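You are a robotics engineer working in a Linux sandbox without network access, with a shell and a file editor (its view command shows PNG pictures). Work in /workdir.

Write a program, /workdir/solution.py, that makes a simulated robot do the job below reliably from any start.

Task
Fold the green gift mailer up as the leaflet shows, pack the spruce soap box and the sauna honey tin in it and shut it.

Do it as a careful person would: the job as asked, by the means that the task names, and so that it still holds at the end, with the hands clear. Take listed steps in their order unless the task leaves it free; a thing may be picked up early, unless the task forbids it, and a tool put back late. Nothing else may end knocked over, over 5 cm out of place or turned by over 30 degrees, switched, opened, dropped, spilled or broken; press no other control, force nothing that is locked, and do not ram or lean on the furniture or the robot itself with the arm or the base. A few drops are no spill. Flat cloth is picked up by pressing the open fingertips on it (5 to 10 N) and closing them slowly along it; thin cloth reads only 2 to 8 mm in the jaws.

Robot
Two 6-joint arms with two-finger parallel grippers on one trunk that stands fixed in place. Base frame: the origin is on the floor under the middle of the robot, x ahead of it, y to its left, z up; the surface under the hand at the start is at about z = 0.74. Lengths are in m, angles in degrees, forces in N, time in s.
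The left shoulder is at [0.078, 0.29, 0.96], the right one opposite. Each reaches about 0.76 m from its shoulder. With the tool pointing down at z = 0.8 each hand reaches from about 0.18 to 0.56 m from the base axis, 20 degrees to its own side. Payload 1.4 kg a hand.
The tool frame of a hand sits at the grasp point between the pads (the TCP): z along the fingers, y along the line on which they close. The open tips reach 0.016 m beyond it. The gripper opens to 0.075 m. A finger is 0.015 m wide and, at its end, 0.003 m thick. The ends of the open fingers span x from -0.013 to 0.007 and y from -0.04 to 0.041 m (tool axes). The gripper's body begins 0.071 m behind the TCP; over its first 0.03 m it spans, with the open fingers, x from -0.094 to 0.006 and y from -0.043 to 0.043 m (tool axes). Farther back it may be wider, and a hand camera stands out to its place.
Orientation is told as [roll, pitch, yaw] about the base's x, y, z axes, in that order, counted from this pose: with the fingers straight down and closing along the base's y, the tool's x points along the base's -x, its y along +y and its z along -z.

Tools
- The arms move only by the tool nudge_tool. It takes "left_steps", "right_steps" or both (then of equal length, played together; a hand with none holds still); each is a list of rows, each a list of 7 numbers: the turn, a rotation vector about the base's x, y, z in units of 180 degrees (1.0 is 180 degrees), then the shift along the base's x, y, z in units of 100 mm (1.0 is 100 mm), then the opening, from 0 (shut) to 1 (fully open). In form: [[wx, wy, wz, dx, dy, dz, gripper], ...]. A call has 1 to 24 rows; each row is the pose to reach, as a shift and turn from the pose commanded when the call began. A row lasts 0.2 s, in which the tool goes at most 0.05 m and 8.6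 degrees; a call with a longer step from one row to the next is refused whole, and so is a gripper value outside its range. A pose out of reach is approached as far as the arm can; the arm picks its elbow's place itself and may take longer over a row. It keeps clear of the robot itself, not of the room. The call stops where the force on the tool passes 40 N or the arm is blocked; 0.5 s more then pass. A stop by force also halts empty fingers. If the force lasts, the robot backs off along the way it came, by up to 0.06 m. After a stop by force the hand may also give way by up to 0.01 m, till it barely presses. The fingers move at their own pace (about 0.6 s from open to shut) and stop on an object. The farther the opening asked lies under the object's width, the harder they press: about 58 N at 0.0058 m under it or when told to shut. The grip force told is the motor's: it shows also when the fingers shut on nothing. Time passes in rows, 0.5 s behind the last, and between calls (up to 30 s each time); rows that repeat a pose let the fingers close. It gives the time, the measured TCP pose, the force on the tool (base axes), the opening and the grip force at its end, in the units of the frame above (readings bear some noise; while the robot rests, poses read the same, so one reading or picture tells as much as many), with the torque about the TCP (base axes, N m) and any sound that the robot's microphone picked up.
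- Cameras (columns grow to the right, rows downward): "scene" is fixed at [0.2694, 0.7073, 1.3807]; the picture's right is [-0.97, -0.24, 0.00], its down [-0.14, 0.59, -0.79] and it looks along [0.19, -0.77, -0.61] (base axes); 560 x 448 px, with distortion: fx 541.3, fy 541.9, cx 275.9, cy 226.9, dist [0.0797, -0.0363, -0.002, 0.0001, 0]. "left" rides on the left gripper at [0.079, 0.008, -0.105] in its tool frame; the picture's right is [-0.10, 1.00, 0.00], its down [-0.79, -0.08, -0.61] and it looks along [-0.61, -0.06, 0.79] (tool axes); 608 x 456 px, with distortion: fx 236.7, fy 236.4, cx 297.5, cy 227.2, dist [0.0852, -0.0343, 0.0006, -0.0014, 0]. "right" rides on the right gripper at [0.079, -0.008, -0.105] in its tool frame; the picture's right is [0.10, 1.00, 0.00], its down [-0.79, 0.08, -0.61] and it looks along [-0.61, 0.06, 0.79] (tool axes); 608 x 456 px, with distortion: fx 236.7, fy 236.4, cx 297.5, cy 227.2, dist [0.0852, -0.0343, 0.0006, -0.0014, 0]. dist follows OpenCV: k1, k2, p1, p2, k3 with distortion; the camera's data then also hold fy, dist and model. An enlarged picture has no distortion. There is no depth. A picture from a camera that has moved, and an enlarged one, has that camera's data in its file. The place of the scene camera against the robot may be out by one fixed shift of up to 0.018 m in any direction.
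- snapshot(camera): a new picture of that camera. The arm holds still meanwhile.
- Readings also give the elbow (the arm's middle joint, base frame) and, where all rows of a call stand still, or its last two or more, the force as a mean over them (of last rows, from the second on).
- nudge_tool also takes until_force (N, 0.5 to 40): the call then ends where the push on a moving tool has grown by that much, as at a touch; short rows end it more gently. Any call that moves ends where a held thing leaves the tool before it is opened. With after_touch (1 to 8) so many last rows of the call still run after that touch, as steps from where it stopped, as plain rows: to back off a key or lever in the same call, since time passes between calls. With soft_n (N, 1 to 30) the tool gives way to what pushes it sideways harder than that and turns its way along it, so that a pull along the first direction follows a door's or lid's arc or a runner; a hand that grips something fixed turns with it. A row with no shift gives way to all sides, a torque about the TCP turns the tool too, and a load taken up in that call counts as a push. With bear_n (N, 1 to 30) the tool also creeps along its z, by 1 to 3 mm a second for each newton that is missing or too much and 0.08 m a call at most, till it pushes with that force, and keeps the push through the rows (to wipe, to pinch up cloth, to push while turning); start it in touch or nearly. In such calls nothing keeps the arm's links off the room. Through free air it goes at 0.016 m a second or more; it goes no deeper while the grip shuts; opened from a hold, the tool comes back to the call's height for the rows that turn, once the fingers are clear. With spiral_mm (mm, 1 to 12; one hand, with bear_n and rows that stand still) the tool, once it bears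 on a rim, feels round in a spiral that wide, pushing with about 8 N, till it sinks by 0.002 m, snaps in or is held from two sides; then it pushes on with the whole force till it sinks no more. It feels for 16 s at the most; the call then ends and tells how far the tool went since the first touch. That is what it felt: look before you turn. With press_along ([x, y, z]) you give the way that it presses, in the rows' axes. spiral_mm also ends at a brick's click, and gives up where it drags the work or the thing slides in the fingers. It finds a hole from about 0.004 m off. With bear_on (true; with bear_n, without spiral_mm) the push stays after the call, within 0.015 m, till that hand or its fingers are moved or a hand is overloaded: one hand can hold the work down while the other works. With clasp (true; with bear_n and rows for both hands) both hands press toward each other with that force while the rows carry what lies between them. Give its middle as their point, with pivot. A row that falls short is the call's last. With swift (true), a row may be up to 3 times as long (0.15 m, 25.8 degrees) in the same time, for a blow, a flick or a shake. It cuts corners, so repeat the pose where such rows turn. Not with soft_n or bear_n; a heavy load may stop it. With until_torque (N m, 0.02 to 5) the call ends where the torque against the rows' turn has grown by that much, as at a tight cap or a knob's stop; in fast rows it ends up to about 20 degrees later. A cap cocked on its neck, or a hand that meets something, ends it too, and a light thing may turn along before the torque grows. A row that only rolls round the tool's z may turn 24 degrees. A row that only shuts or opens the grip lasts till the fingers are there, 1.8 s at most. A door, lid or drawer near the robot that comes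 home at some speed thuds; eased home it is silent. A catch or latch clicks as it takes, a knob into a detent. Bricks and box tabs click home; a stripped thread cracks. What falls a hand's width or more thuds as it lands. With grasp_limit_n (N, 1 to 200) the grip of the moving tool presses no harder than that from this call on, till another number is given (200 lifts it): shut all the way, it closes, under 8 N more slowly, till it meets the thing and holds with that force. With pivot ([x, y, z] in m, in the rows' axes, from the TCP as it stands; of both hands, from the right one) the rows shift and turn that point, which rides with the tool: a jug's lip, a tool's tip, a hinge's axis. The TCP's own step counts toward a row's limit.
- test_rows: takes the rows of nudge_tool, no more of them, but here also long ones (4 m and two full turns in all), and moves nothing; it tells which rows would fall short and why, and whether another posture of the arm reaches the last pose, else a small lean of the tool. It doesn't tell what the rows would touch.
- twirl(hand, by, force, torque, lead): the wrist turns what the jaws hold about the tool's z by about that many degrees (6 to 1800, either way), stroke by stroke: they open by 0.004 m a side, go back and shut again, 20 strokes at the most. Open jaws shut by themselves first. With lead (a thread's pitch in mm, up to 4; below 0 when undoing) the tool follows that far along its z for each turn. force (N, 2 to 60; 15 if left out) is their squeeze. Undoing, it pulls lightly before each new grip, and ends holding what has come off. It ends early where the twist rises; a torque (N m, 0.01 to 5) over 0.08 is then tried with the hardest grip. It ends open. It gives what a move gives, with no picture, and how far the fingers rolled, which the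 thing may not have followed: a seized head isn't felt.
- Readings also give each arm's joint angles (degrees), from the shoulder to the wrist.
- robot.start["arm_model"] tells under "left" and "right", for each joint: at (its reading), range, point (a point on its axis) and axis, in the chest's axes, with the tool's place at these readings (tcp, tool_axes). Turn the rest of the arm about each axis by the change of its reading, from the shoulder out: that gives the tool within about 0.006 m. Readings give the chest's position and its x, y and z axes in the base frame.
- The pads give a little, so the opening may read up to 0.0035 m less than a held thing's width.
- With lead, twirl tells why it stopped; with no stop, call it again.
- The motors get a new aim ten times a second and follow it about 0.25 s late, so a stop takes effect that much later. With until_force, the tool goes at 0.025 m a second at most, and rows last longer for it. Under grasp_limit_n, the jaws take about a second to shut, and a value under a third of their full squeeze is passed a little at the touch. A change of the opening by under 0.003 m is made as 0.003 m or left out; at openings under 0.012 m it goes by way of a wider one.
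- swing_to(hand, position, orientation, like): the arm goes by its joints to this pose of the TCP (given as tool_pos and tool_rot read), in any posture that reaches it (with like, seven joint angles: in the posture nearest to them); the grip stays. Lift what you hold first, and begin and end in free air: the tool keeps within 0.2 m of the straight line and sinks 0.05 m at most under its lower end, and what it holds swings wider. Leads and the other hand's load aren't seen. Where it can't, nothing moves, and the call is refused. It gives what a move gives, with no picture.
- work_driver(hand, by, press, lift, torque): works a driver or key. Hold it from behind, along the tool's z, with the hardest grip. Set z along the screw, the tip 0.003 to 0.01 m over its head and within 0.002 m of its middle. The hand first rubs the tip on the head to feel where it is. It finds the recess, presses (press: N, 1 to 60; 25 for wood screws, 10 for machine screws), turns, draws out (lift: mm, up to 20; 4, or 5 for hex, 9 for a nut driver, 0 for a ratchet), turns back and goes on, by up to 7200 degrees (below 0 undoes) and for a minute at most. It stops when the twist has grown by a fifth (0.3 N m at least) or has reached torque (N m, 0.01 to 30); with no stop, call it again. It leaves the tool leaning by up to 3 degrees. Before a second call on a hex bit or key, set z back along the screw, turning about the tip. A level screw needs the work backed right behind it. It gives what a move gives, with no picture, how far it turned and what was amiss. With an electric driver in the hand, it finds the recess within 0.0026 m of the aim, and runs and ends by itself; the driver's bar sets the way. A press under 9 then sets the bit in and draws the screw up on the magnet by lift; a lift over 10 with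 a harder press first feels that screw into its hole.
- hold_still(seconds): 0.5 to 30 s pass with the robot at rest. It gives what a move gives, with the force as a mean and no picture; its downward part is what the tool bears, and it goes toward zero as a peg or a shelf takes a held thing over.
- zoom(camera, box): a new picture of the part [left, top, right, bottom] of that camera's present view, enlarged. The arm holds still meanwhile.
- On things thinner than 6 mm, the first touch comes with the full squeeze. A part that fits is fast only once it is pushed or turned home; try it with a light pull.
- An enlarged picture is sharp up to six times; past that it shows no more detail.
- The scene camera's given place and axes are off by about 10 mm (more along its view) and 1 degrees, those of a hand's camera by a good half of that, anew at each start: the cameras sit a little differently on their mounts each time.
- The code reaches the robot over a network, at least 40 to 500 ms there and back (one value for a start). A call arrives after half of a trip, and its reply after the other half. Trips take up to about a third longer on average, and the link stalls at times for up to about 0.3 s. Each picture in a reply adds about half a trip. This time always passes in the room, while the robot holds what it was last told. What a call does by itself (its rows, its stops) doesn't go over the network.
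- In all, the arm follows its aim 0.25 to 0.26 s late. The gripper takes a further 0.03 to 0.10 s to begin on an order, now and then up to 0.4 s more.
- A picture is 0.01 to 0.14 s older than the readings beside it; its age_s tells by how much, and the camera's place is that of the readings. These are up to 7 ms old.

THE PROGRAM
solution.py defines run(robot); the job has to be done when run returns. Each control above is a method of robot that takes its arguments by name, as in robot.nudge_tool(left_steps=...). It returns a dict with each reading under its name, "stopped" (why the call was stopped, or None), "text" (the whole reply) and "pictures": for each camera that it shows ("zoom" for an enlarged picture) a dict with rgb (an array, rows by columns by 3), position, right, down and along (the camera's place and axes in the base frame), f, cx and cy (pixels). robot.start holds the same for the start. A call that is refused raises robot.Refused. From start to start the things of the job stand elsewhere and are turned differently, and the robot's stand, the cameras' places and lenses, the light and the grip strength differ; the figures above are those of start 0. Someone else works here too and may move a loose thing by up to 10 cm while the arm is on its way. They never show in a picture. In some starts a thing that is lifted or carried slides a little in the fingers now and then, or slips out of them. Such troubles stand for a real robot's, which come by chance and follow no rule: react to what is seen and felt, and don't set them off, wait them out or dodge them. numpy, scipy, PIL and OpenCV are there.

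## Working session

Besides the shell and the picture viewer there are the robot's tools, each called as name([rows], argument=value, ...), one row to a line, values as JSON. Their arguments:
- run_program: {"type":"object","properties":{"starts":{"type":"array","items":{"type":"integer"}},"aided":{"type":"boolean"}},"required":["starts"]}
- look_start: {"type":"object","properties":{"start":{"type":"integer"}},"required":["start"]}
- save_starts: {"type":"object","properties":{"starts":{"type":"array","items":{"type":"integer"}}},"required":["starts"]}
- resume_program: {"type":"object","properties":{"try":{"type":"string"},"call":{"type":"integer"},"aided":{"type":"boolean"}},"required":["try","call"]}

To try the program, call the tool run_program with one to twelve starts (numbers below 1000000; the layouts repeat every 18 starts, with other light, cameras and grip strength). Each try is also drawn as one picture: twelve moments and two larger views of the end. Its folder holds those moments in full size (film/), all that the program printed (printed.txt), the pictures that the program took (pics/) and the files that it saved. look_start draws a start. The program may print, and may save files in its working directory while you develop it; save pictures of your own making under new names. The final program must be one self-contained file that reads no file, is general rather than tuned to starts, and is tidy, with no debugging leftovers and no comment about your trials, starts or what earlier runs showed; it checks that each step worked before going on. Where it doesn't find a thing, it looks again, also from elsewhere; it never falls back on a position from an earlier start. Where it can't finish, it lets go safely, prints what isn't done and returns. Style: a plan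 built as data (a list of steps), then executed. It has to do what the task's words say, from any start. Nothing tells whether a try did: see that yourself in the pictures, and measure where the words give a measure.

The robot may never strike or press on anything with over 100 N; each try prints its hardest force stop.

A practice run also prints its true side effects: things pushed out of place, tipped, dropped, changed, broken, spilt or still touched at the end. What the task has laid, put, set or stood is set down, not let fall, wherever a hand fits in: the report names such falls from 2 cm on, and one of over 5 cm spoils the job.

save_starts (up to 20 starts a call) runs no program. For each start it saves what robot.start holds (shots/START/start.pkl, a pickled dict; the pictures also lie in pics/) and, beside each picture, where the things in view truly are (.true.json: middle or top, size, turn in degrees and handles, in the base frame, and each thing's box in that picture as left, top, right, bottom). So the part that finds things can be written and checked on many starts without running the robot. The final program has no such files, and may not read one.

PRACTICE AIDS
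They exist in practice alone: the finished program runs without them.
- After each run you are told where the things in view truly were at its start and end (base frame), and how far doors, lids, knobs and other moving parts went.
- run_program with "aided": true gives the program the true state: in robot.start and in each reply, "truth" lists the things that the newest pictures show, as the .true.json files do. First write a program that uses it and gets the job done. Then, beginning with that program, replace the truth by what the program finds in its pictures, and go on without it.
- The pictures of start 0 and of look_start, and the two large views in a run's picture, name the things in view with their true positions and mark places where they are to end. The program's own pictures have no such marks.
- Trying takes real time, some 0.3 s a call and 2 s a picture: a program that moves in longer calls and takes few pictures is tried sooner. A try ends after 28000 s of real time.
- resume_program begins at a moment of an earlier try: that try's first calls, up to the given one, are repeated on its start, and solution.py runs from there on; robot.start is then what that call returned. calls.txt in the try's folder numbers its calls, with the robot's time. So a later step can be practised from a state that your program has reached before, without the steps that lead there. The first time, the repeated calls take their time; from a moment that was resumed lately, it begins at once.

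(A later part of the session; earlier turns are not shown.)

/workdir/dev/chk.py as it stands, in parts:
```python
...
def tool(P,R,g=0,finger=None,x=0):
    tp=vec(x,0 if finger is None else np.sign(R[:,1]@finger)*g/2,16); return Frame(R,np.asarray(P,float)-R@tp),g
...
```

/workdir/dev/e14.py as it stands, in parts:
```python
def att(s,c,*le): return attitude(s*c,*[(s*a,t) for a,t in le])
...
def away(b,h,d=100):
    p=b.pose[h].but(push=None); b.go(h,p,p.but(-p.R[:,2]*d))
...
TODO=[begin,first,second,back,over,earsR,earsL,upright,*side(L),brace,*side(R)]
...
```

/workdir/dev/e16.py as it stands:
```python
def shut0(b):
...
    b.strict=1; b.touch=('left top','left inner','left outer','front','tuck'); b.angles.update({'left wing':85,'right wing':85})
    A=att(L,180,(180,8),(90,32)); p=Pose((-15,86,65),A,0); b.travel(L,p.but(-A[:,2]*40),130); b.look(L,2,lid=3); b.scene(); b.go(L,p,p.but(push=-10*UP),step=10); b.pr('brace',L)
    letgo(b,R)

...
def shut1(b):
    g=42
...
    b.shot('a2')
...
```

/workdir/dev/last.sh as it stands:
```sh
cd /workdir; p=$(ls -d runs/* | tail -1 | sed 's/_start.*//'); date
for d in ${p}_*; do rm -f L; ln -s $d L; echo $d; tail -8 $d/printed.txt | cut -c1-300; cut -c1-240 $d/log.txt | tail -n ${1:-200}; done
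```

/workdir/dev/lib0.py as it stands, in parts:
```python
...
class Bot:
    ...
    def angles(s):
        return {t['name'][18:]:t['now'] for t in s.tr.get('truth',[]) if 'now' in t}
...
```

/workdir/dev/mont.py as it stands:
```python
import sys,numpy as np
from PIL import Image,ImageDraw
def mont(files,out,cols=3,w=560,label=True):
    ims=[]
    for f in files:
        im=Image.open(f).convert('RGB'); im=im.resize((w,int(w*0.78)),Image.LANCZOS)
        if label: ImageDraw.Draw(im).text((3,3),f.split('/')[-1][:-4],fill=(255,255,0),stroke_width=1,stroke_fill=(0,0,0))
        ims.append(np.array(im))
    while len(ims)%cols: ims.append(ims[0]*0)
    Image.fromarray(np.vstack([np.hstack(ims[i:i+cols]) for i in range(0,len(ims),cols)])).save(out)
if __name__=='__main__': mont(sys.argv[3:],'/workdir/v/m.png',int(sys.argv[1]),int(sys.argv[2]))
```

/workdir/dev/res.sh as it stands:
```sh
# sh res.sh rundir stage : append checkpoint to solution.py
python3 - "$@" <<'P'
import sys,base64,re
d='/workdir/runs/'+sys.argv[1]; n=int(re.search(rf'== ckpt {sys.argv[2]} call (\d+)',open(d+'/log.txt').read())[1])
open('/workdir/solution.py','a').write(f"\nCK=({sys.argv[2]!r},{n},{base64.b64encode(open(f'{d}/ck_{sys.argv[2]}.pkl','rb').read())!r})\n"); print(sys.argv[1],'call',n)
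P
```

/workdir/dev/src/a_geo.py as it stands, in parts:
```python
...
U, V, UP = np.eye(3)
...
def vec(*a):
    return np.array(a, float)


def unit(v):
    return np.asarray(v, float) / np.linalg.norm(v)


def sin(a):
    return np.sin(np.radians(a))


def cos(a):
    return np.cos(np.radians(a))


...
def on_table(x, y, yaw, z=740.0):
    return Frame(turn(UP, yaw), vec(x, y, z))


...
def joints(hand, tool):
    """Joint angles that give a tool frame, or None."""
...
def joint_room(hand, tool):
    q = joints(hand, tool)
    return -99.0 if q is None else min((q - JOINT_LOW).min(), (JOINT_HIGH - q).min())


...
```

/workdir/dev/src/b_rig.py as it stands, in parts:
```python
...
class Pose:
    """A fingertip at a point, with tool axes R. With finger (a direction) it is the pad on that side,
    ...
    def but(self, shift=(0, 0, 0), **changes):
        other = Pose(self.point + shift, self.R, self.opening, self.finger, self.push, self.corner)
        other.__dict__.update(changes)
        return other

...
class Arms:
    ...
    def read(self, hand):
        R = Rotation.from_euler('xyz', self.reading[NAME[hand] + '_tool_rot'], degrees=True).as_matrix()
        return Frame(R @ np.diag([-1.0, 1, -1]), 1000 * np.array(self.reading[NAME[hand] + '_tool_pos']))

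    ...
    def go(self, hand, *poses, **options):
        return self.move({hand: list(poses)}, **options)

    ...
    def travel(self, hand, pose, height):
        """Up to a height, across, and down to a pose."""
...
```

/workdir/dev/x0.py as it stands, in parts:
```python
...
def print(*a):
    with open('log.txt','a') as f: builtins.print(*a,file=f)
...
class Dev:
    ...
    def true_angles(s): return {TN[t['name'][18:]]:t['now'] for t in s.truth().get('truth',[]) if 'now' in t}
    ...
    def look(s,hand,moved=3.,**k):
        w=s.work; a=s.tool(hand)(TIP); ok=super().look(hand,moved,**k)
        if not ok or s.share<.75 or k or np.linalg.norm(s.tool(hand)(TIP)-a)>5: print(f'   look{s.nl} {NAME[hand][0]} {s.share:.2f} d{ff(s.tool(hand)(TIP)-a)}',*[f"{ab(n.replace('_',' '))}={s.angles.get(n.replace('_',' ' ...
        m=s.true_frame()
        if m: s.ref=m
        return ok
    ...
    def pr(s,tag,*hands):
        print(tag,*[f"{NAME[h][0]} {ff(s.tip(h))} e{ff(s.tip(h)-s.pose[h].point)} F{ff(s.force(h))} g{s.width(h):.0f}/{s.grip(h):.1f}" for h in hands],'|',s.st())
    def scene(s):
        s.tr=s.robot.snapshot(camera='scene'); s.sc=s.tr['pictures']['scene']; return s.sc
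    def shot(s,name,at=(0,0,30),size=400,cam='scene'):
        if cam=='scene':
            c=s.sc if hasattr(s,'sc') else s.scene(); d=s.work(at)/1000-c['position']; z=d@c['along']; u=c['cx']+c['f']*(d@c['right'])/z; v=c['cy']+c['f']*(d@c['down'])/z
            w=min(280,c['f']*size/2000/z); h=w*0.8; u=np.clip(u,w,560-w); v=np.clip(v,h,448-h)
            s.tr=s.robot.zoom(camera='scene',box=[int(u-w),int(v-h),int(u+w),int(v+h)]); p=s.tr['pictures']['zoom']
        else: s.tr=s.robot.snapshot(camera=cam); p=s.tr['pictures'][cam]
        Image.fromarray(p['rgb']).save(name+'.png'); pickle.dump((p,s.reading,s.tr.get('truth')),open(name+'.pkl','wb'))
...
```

resume_program(try="062_start13", call=283, aided=true)

```text
start 13: the program ran to its end; ended at 398 s after 51 calls; force stops 0; side effects: gift box flap is still touched; picture: runs/063_start13/film.png
truly, at the start (base frame, m): green gift mailer middle [0.351, -0.133, 0.741], turned -106.0 degrees; spruce soap box middle [0.27, 0.183, 0.753], turned -91.0 degrees; green gift mailer inside top [0.355, -0.134, 0.743], turned -106.0 degrees; sauna honey tin middle [0.363, 0.175, 0.753], turned -101.0 degrees; green gift mailer front wall middle [0.27, -0.11, 0.741], turned to 0.0 degrees (shut 90.0, open 0.0); green gift mailer left front ear middle [0.3, -0.006, 0.741], turned to -0.0 degrees (shut 90.0, open 0.0); green gift mailer left outer wall middle [0.383, -0.018, 0.741], turned to -0.0 degrees (shut 90.0, open 0.0); green gift mailer back wall middle [0.432, -0.156, 0.741], turned to -0.0 degrees (shut 90.0, open 0.0); green gift mailer right front ear middle [0.241, -0.215, 0.741], turned to -0.0 degrees (shut 90.0, open 0.0); green gift mailer right outer wall middle [0.318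, -0.247, 0.741], turned to -0.0 degrees (shut 90.0, open 0.0); green gift mailer left wall top middle [0.392, 0.014, 0.741], turned to 0.0 degrees (shut 90.0, open 0.0); green gift mailer left back ear middle [0.46, -0.051, 0.741], turned to 0.0 degrees (shut 90.0, open 0.0); small order tray middle [0.315, 0.179, 0.745], turned -95.0 degrees; green gift mailer right wall top middle [0.309, -0.28, 0.741], turned to 0.0 degrees (shut 90.0, open 0.0); green gift mailer right back ear middle [0.401, -0.26, 0.741], turned to 0.0 degrees (shut 90.0, open 0.0); green gift mailer left inner wall middle [0.401, 0.046, 0.741], turned to 0.0 degrees (shut 90.0, open 0.0)
truly, at the end (base frame, m): green gift mailer middle [0.405, -0.137, 0.741], turned -100.0 degrees; spruce soap box middle [0.401, -0.176, 0.752], turned -10.0 degrees; green gift mailer inside top [0.409, -0.138, 0.743], turned -100.0 degrees; sauna honey tin middle [0.405, -0.104, 0.752], turned -8.0 degrees; green gift mailer tuck flap middle [0.345, -0.126, 0.865], turned to 14.6 degrees (shut 90.0, open 0.0); green gift mailer lid middle [0.414, -0.139, 0.83], turned to 58.1 degrees (shut 90.0, open 0.0); green gift mailer right lid wing middle [0.388, -0.213, 0.811], turned to 88.2 degrees (shut 90.0, open 0.0); green gift mailer left lid wing middle [0.416, -0.06, 0.811], turned to 88.2 degrees (shut 90.0, open 0.0); green gift mailer right wall top middle [0.39, -0.221, 0.803], turned to 82.1 degrees (shut 90.0, open 0.0); green gift mailer left wall top middle [0.42, -0.053, 0.802], turned to 92.9 degrees (shut 90.0, open 0.0); green gift mailer front wall middle [0.352, -0.127, 0.772], turned to 90.7 degrees (shut 90.0, open 0.0); green gift mailer right inner wall middle [0.391, -0.217, 0.773],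 turned to 97.2 degrees (shut 90.0, open 0.0); green gift mailer left front ear middle [0.391, -0.048, 0.77], turned to 89.5 degrees (shut 90.0, open 0.0); green gift mailer left outer wall middle [0.421, -0.05, 0.772], turned to 89.6 degrees (shut 90.0, open 0.0); green gift mailer right outer wall middle [0.389, -0.224, 0.772], turned to 89.6 degrees (shut 90.0, open 0.0); green gift mailer left inner wall middle [0.42, -0.057, 0.772], turned to 86.4 degrees (shut 90.0, open 0.0)
truly, parts that move: green gift mailer front wall turns from 90 (shut) to 0 (open) degrees: 0 at the start, 0 to 91.4 on the way, 90.7 at the end; green gift mailer left front ear turns from 90 (shut) to 0 (open) degrees: -0 at the start, -0 to 89.5 on the way, 89.5 at the end; green gift mailer left outer wall turns from 90 (shut) to 0 (open) degrees: -0 at the start, -0 to 90.4 on the way, 89.6 at the end; green gift mailer back wall turns from 90 (shut) to 0 (open) degrees: -0 at the start, -0 to 91.3 on the way, 90.3 at the end; green gift mailer right front ear turns from 90 (shut) to 0 (open) degrees: -0 at the start, -0 to 89.5 on the way, 89.5 at the end; green gift mailer right outer wall turns from 90 (shut) to 0 (open) degrees: -0 at the start, -0 to 89.6 on the way, 89.6 at the end; green gift mailer left wall top turns from 90 (shut) to 0 (open) degrees: 0 at the start, 0 to 94.1 on the way, 92.9 at the end; green gift mailer left back ear turns from 90 (shut) to 0 (open) degrees: 0 at the start, 0 to 90 on the way, 90 at the end
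```

```bash
sh /workdir/dev/last.sh | sed -E 's/ (lbe|rbe|lfe|rfe|li|lo|lt|ri|ro|rt)=[0-9]+//g'; python3 /workdir/dev/mont.py 2 600 /workdir/L/a?.png
```

```text
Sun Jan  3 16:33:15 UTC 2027
runs/063_start13
   look31 l 0.97 d1,0,-1 L=-3 | B=89 F=91 lw=86 rw=84
brace l -18,88,60 e-3,2,-5 F0,2,18 g0/45.4 | B=89 F=91 lw=86 rw=84
== ckpt shut0 call 289 t=365.6
behind r 71,19,204 e-5,-1,-0 F-5,-0,-0 g0/41.4 | B=89 F=91 lw=86 rw=84
L40 r -23,22,178 e9,2,6 F4,-0,3 g0/40.6 l -18,87,60 e-3,1,-5 F-0,3,18 g0/46.4 | B=91 F=91 lw=86 L=30 rw=86 T=9
L75 r -78,18,100 e-2,-2,-1 F1,-0,2 g0/41.4 l -18,87,60 e-3,1,-5 F-1,2,18 g0/45.6 | B=91 F=91 lw=88 L=74 rw=89 T=3
L92 r -82,19,62 e-2,-1,0 F-3,-5,10 g0/41.5 l -18,87,60 e-3,1,-5 F0,2,18 g0/46.6 | B=91 F=91 lw=88 L=88 rw=89 T=20
-78,52 r -76,18,53 e2,-2,1 F-11,-11,24 g0/41.5 | B=91 F=91 lw=88 L=86 rw=89 T=46
-68,48 r -73,23,48 e-5,3,-0 F-11,-3,11 g0/41.4 | B=91 F=91 lw=88 L=86 rw=89 T=51 M5,2,0 y1 t0
-62,54 r -63,23,58 e-1,3,4 F-8,2,2 g0/41.3 | B=91 F=91 lw=88 L=86 rw=89 T=50 M7,3,0 y2 t0
-57,69 r -49,22,75 e8,2,6 F-2,1,-2 g0/41.6 | B=90 F=91 lw=88 L=86 rw=89 T=27 M9,2,0 y3 t0
-52,81 r -40,23,91 e12,3,10 F0,1,-2 g0/40.9 | B=90 F=91 lw=88 L=78 rw=89 T=25 M9,2,0 y3 t0
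-47,91 r -32,22,101 e15,2,10 F-1,1,-3 g0/41.1 | B=90 F=91 lw=88 L=70 rw=88 T=25 M9,2,0 y3 t0
-40,90 r -27,19,98 e13,-1,8 F-3,-1,2 g0/40.8 | B=90 F=91 lw=88 L=71 rw=88 T=25 M9,2,0 y3 t0
-44,75 r -37,17,78 e7,-3,3 F1,-1,3 g0/40.8 | B=90 F=91 lw=88 L=84 rw=89 T=25 M9,2,0 y3 t0
-46,68 r -41,17,70 e5,-3,2 F1,-2,6 g0/41.4 | B=91 F=91 lw=88 L=87 rw=89 T=24 M9,2,0 y3 t0
== ckpt shut1 call 317 t=385.9
free r -26,21,126 e4,1,1 F-3,-1,-1 g0/40.9 | B=91 F=91 lw=89 L=57 rw=88 T=23 M9,2,0 y3 t0
z95 r -41,19,93 e-8,-1,-2 F0,-1,2 g0/41.6 | B=91 F=91 lw=88 L=76 rw=89 T=23 M9,2,0 y3 t0
z80 r -39,19,77 e-6,-1,-3 F1,-1,3 g0/41.5 | B=91 F=91 lw=88 L=84 rw=89 T=23 M9,2,0 y3 t0
z70 r -39,19,70 e-6,-1,-0 F-5,-7,19 g0/41.4 | B=91 F=91 lw=88 L=88 rw=89 T=13 M9,2,0 y3 t0
z66 r -39,18,67 e-6,-2,1 F-5,-9,27 g0/41.7 | B=90 F=91 lw=88 L=89 rw=89 T=7 M9,2,0 y3 t0
z66 r -40,18,64 e-7,-2,-2 F-5,-11,30 g0/41.8 | B=90 F=91 lw=88 L=89 rw=89 T=2 M9,2,0 y3 t0
end r -41,-31,128 e-3,1,1 F-1,0,-1 g0/41.1 | F=91 lw=88 L=58 rw=88 T=15 M9,2,0 y3 t0
== ckpt shut2 call 334 t=398.0
```

View /workdir/v/m.png

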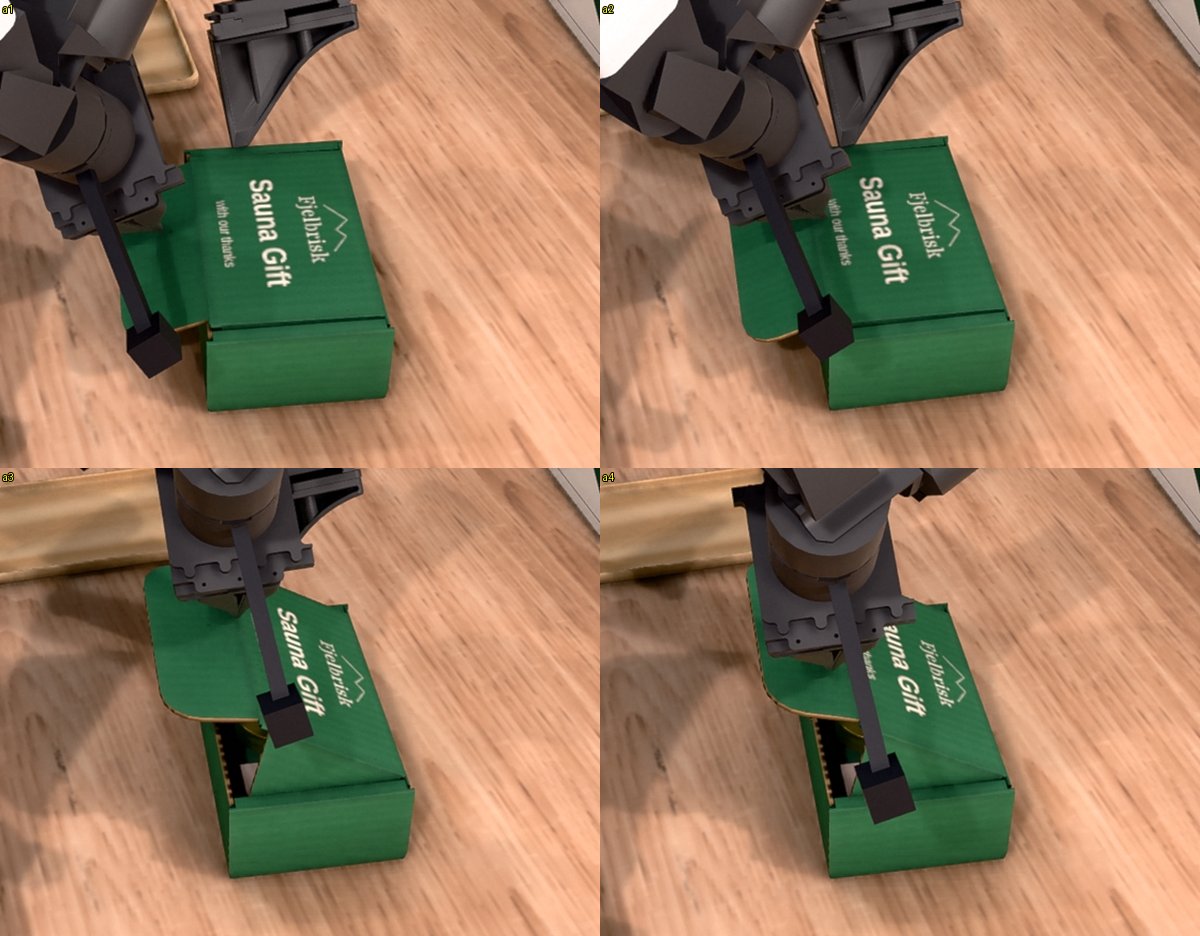

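```bash
cd /workdir/dev; python3 - <<'E'
s=open('e16.py').read()
s=s[:s.index('def shut1')]+'''
def tk(Ld,T,s,o=0,v=-15):
    K=vec(54-104.3*sin(Ld),v,62.2+104.3*cos(Ld)); f=Ld+T
    return K+s*vec(-sin(f),0,cos(f))+o*vec(cos(f),0,sin(f))
def tuck(b):
    b.touch=('tuck','left top','left inner','left outer','left front ear')
    def P(Ld,T,g=0): return Pose(tk(Ld,T,24),att(R,90,(90,12),(180,Ld+T)),g)
    L0=b.angles['lid']; b.expect={**b.angles,'lid':L0}
    p=P(L0,0,44); b.travel(R,p.but(UP*45-V*120),150); b.go(R,p.but(UP*45)); b.go(R,p); b.go(R,*[p.but(opening=g) for g in(25,10,0,0)]); b.scene(); b.pr('pinch',R)
    for Ld,T in ((-4,25),(-8,50),(-10,70),(-12,85),(-14,98)): b.expect={**b.angles,'lid':Ld,'tuck':T}; b.go(R,P(Ld,T)); b.scene(); b.pr(f'T{T}',R)
    b.shot('a1'); b.expect={**b.angles,'lid':-6,'tuck':60}
    b.go(R,P(-8,70),P(-4,52),P(-4,52,20),P(-4,52,40)); away(b,R,60); b.scene(); b.pr('off',R); b.angles.update(lid=-4,tuck=50)
def shut1(b):
    g=42
    def Q(pt,lu,push=None): return Pose(pt,att(R,90,(90,25),(180,lu)),g,-U,push=push,corner=7)
    def P(Ld,T,s=35,o=1.5,f=2.5):
        return Q(tk(Ld,T,s,o+1.5),np.interp(Ld+T,(45,170),(10,35)),None if not f else f*unit(vec(54,-15,62)-tk(Ld,T,s)))
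    L0,T0=b.angles['lid'],b.angles['tuck']
    if 'dry' not in b.reading: L0,T0=b.true_angles()['lid'],b.true_angles()['tuck']
    b.go(R,P(L0,T0,35,45,0),P(L0,T0,35,12,0)); b.pr('above',R)
    for Ld,T in ((L0+3,T0+4),(8,62),(18,74),(30,86),(42,98),(52,108),(58,115),(63,113),(68,108)):
        b.expect={**b.angles,'lid':Ld,'tuck':T}; b.go(R,P(Ld,T),step=10); b.scene(); b.pr(f'{Ld:.0f},{T:.0f}',R)
    b.shot('a2')
    for u,z,f,Ld in ((-56,71,1,68),(-64,72,2,70),(-66,58,3,80),(-66,46,4,87),(-66,41,5,90),(-66,40,9,90)):
        b.expect={**b.angles,'lid':Ld,'tuck':180-Ld}; b.go(R,Q((u,-15,z),35,-f*UP),step=10); b.scene(); b.pr(f'{u},{z}',R)
    b.shot('a3'); away(b,R,80); b.scene(); b.pr('end',R); away(b,L,80); b.scene(); b.pr('end',R); b.shot('a4')
TODO+=[shut0,tuck,shut1]
'''
open('e16.py','w').write(s)
E
sed -i "s/def shut0(b):/def shut0(b):\n    b.angles.setdefault('lid',0)/" e16.py; sh go.sh x1.py e14.py e15.py e16.py; python3 dry.py 351 -133 -16 | grep -E '^(shut|tuck|time)'; sh res.sh 063_start13 shut0
```

```text
shut0 shut0:924 cR:front=-0 cL:left front ear=7
shut0 shut0:925>letgo:834 cL:left front ear=7 cR:front=-0 cR:right inner=7
shut0 letgo:834>away:759 cL:left front ear=7 cR:right top=7 cR:right inner=8
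tuck tuck:934 cR:tuck=1
tuck tuck:935 jR=0 cR:tuck=-0
tuck tuck:937 cR:tuck=-0
shut1 shut1:947 cL:left wing=-1 cR:lid=-1
shut1 shut1:950 cL:left wing=1 cR:lid=-1
shut1 shut1:951>away:759 cL:lid=4 cL:left wing=4 cR:lid=-1
time 364
063_start13 call 289
```

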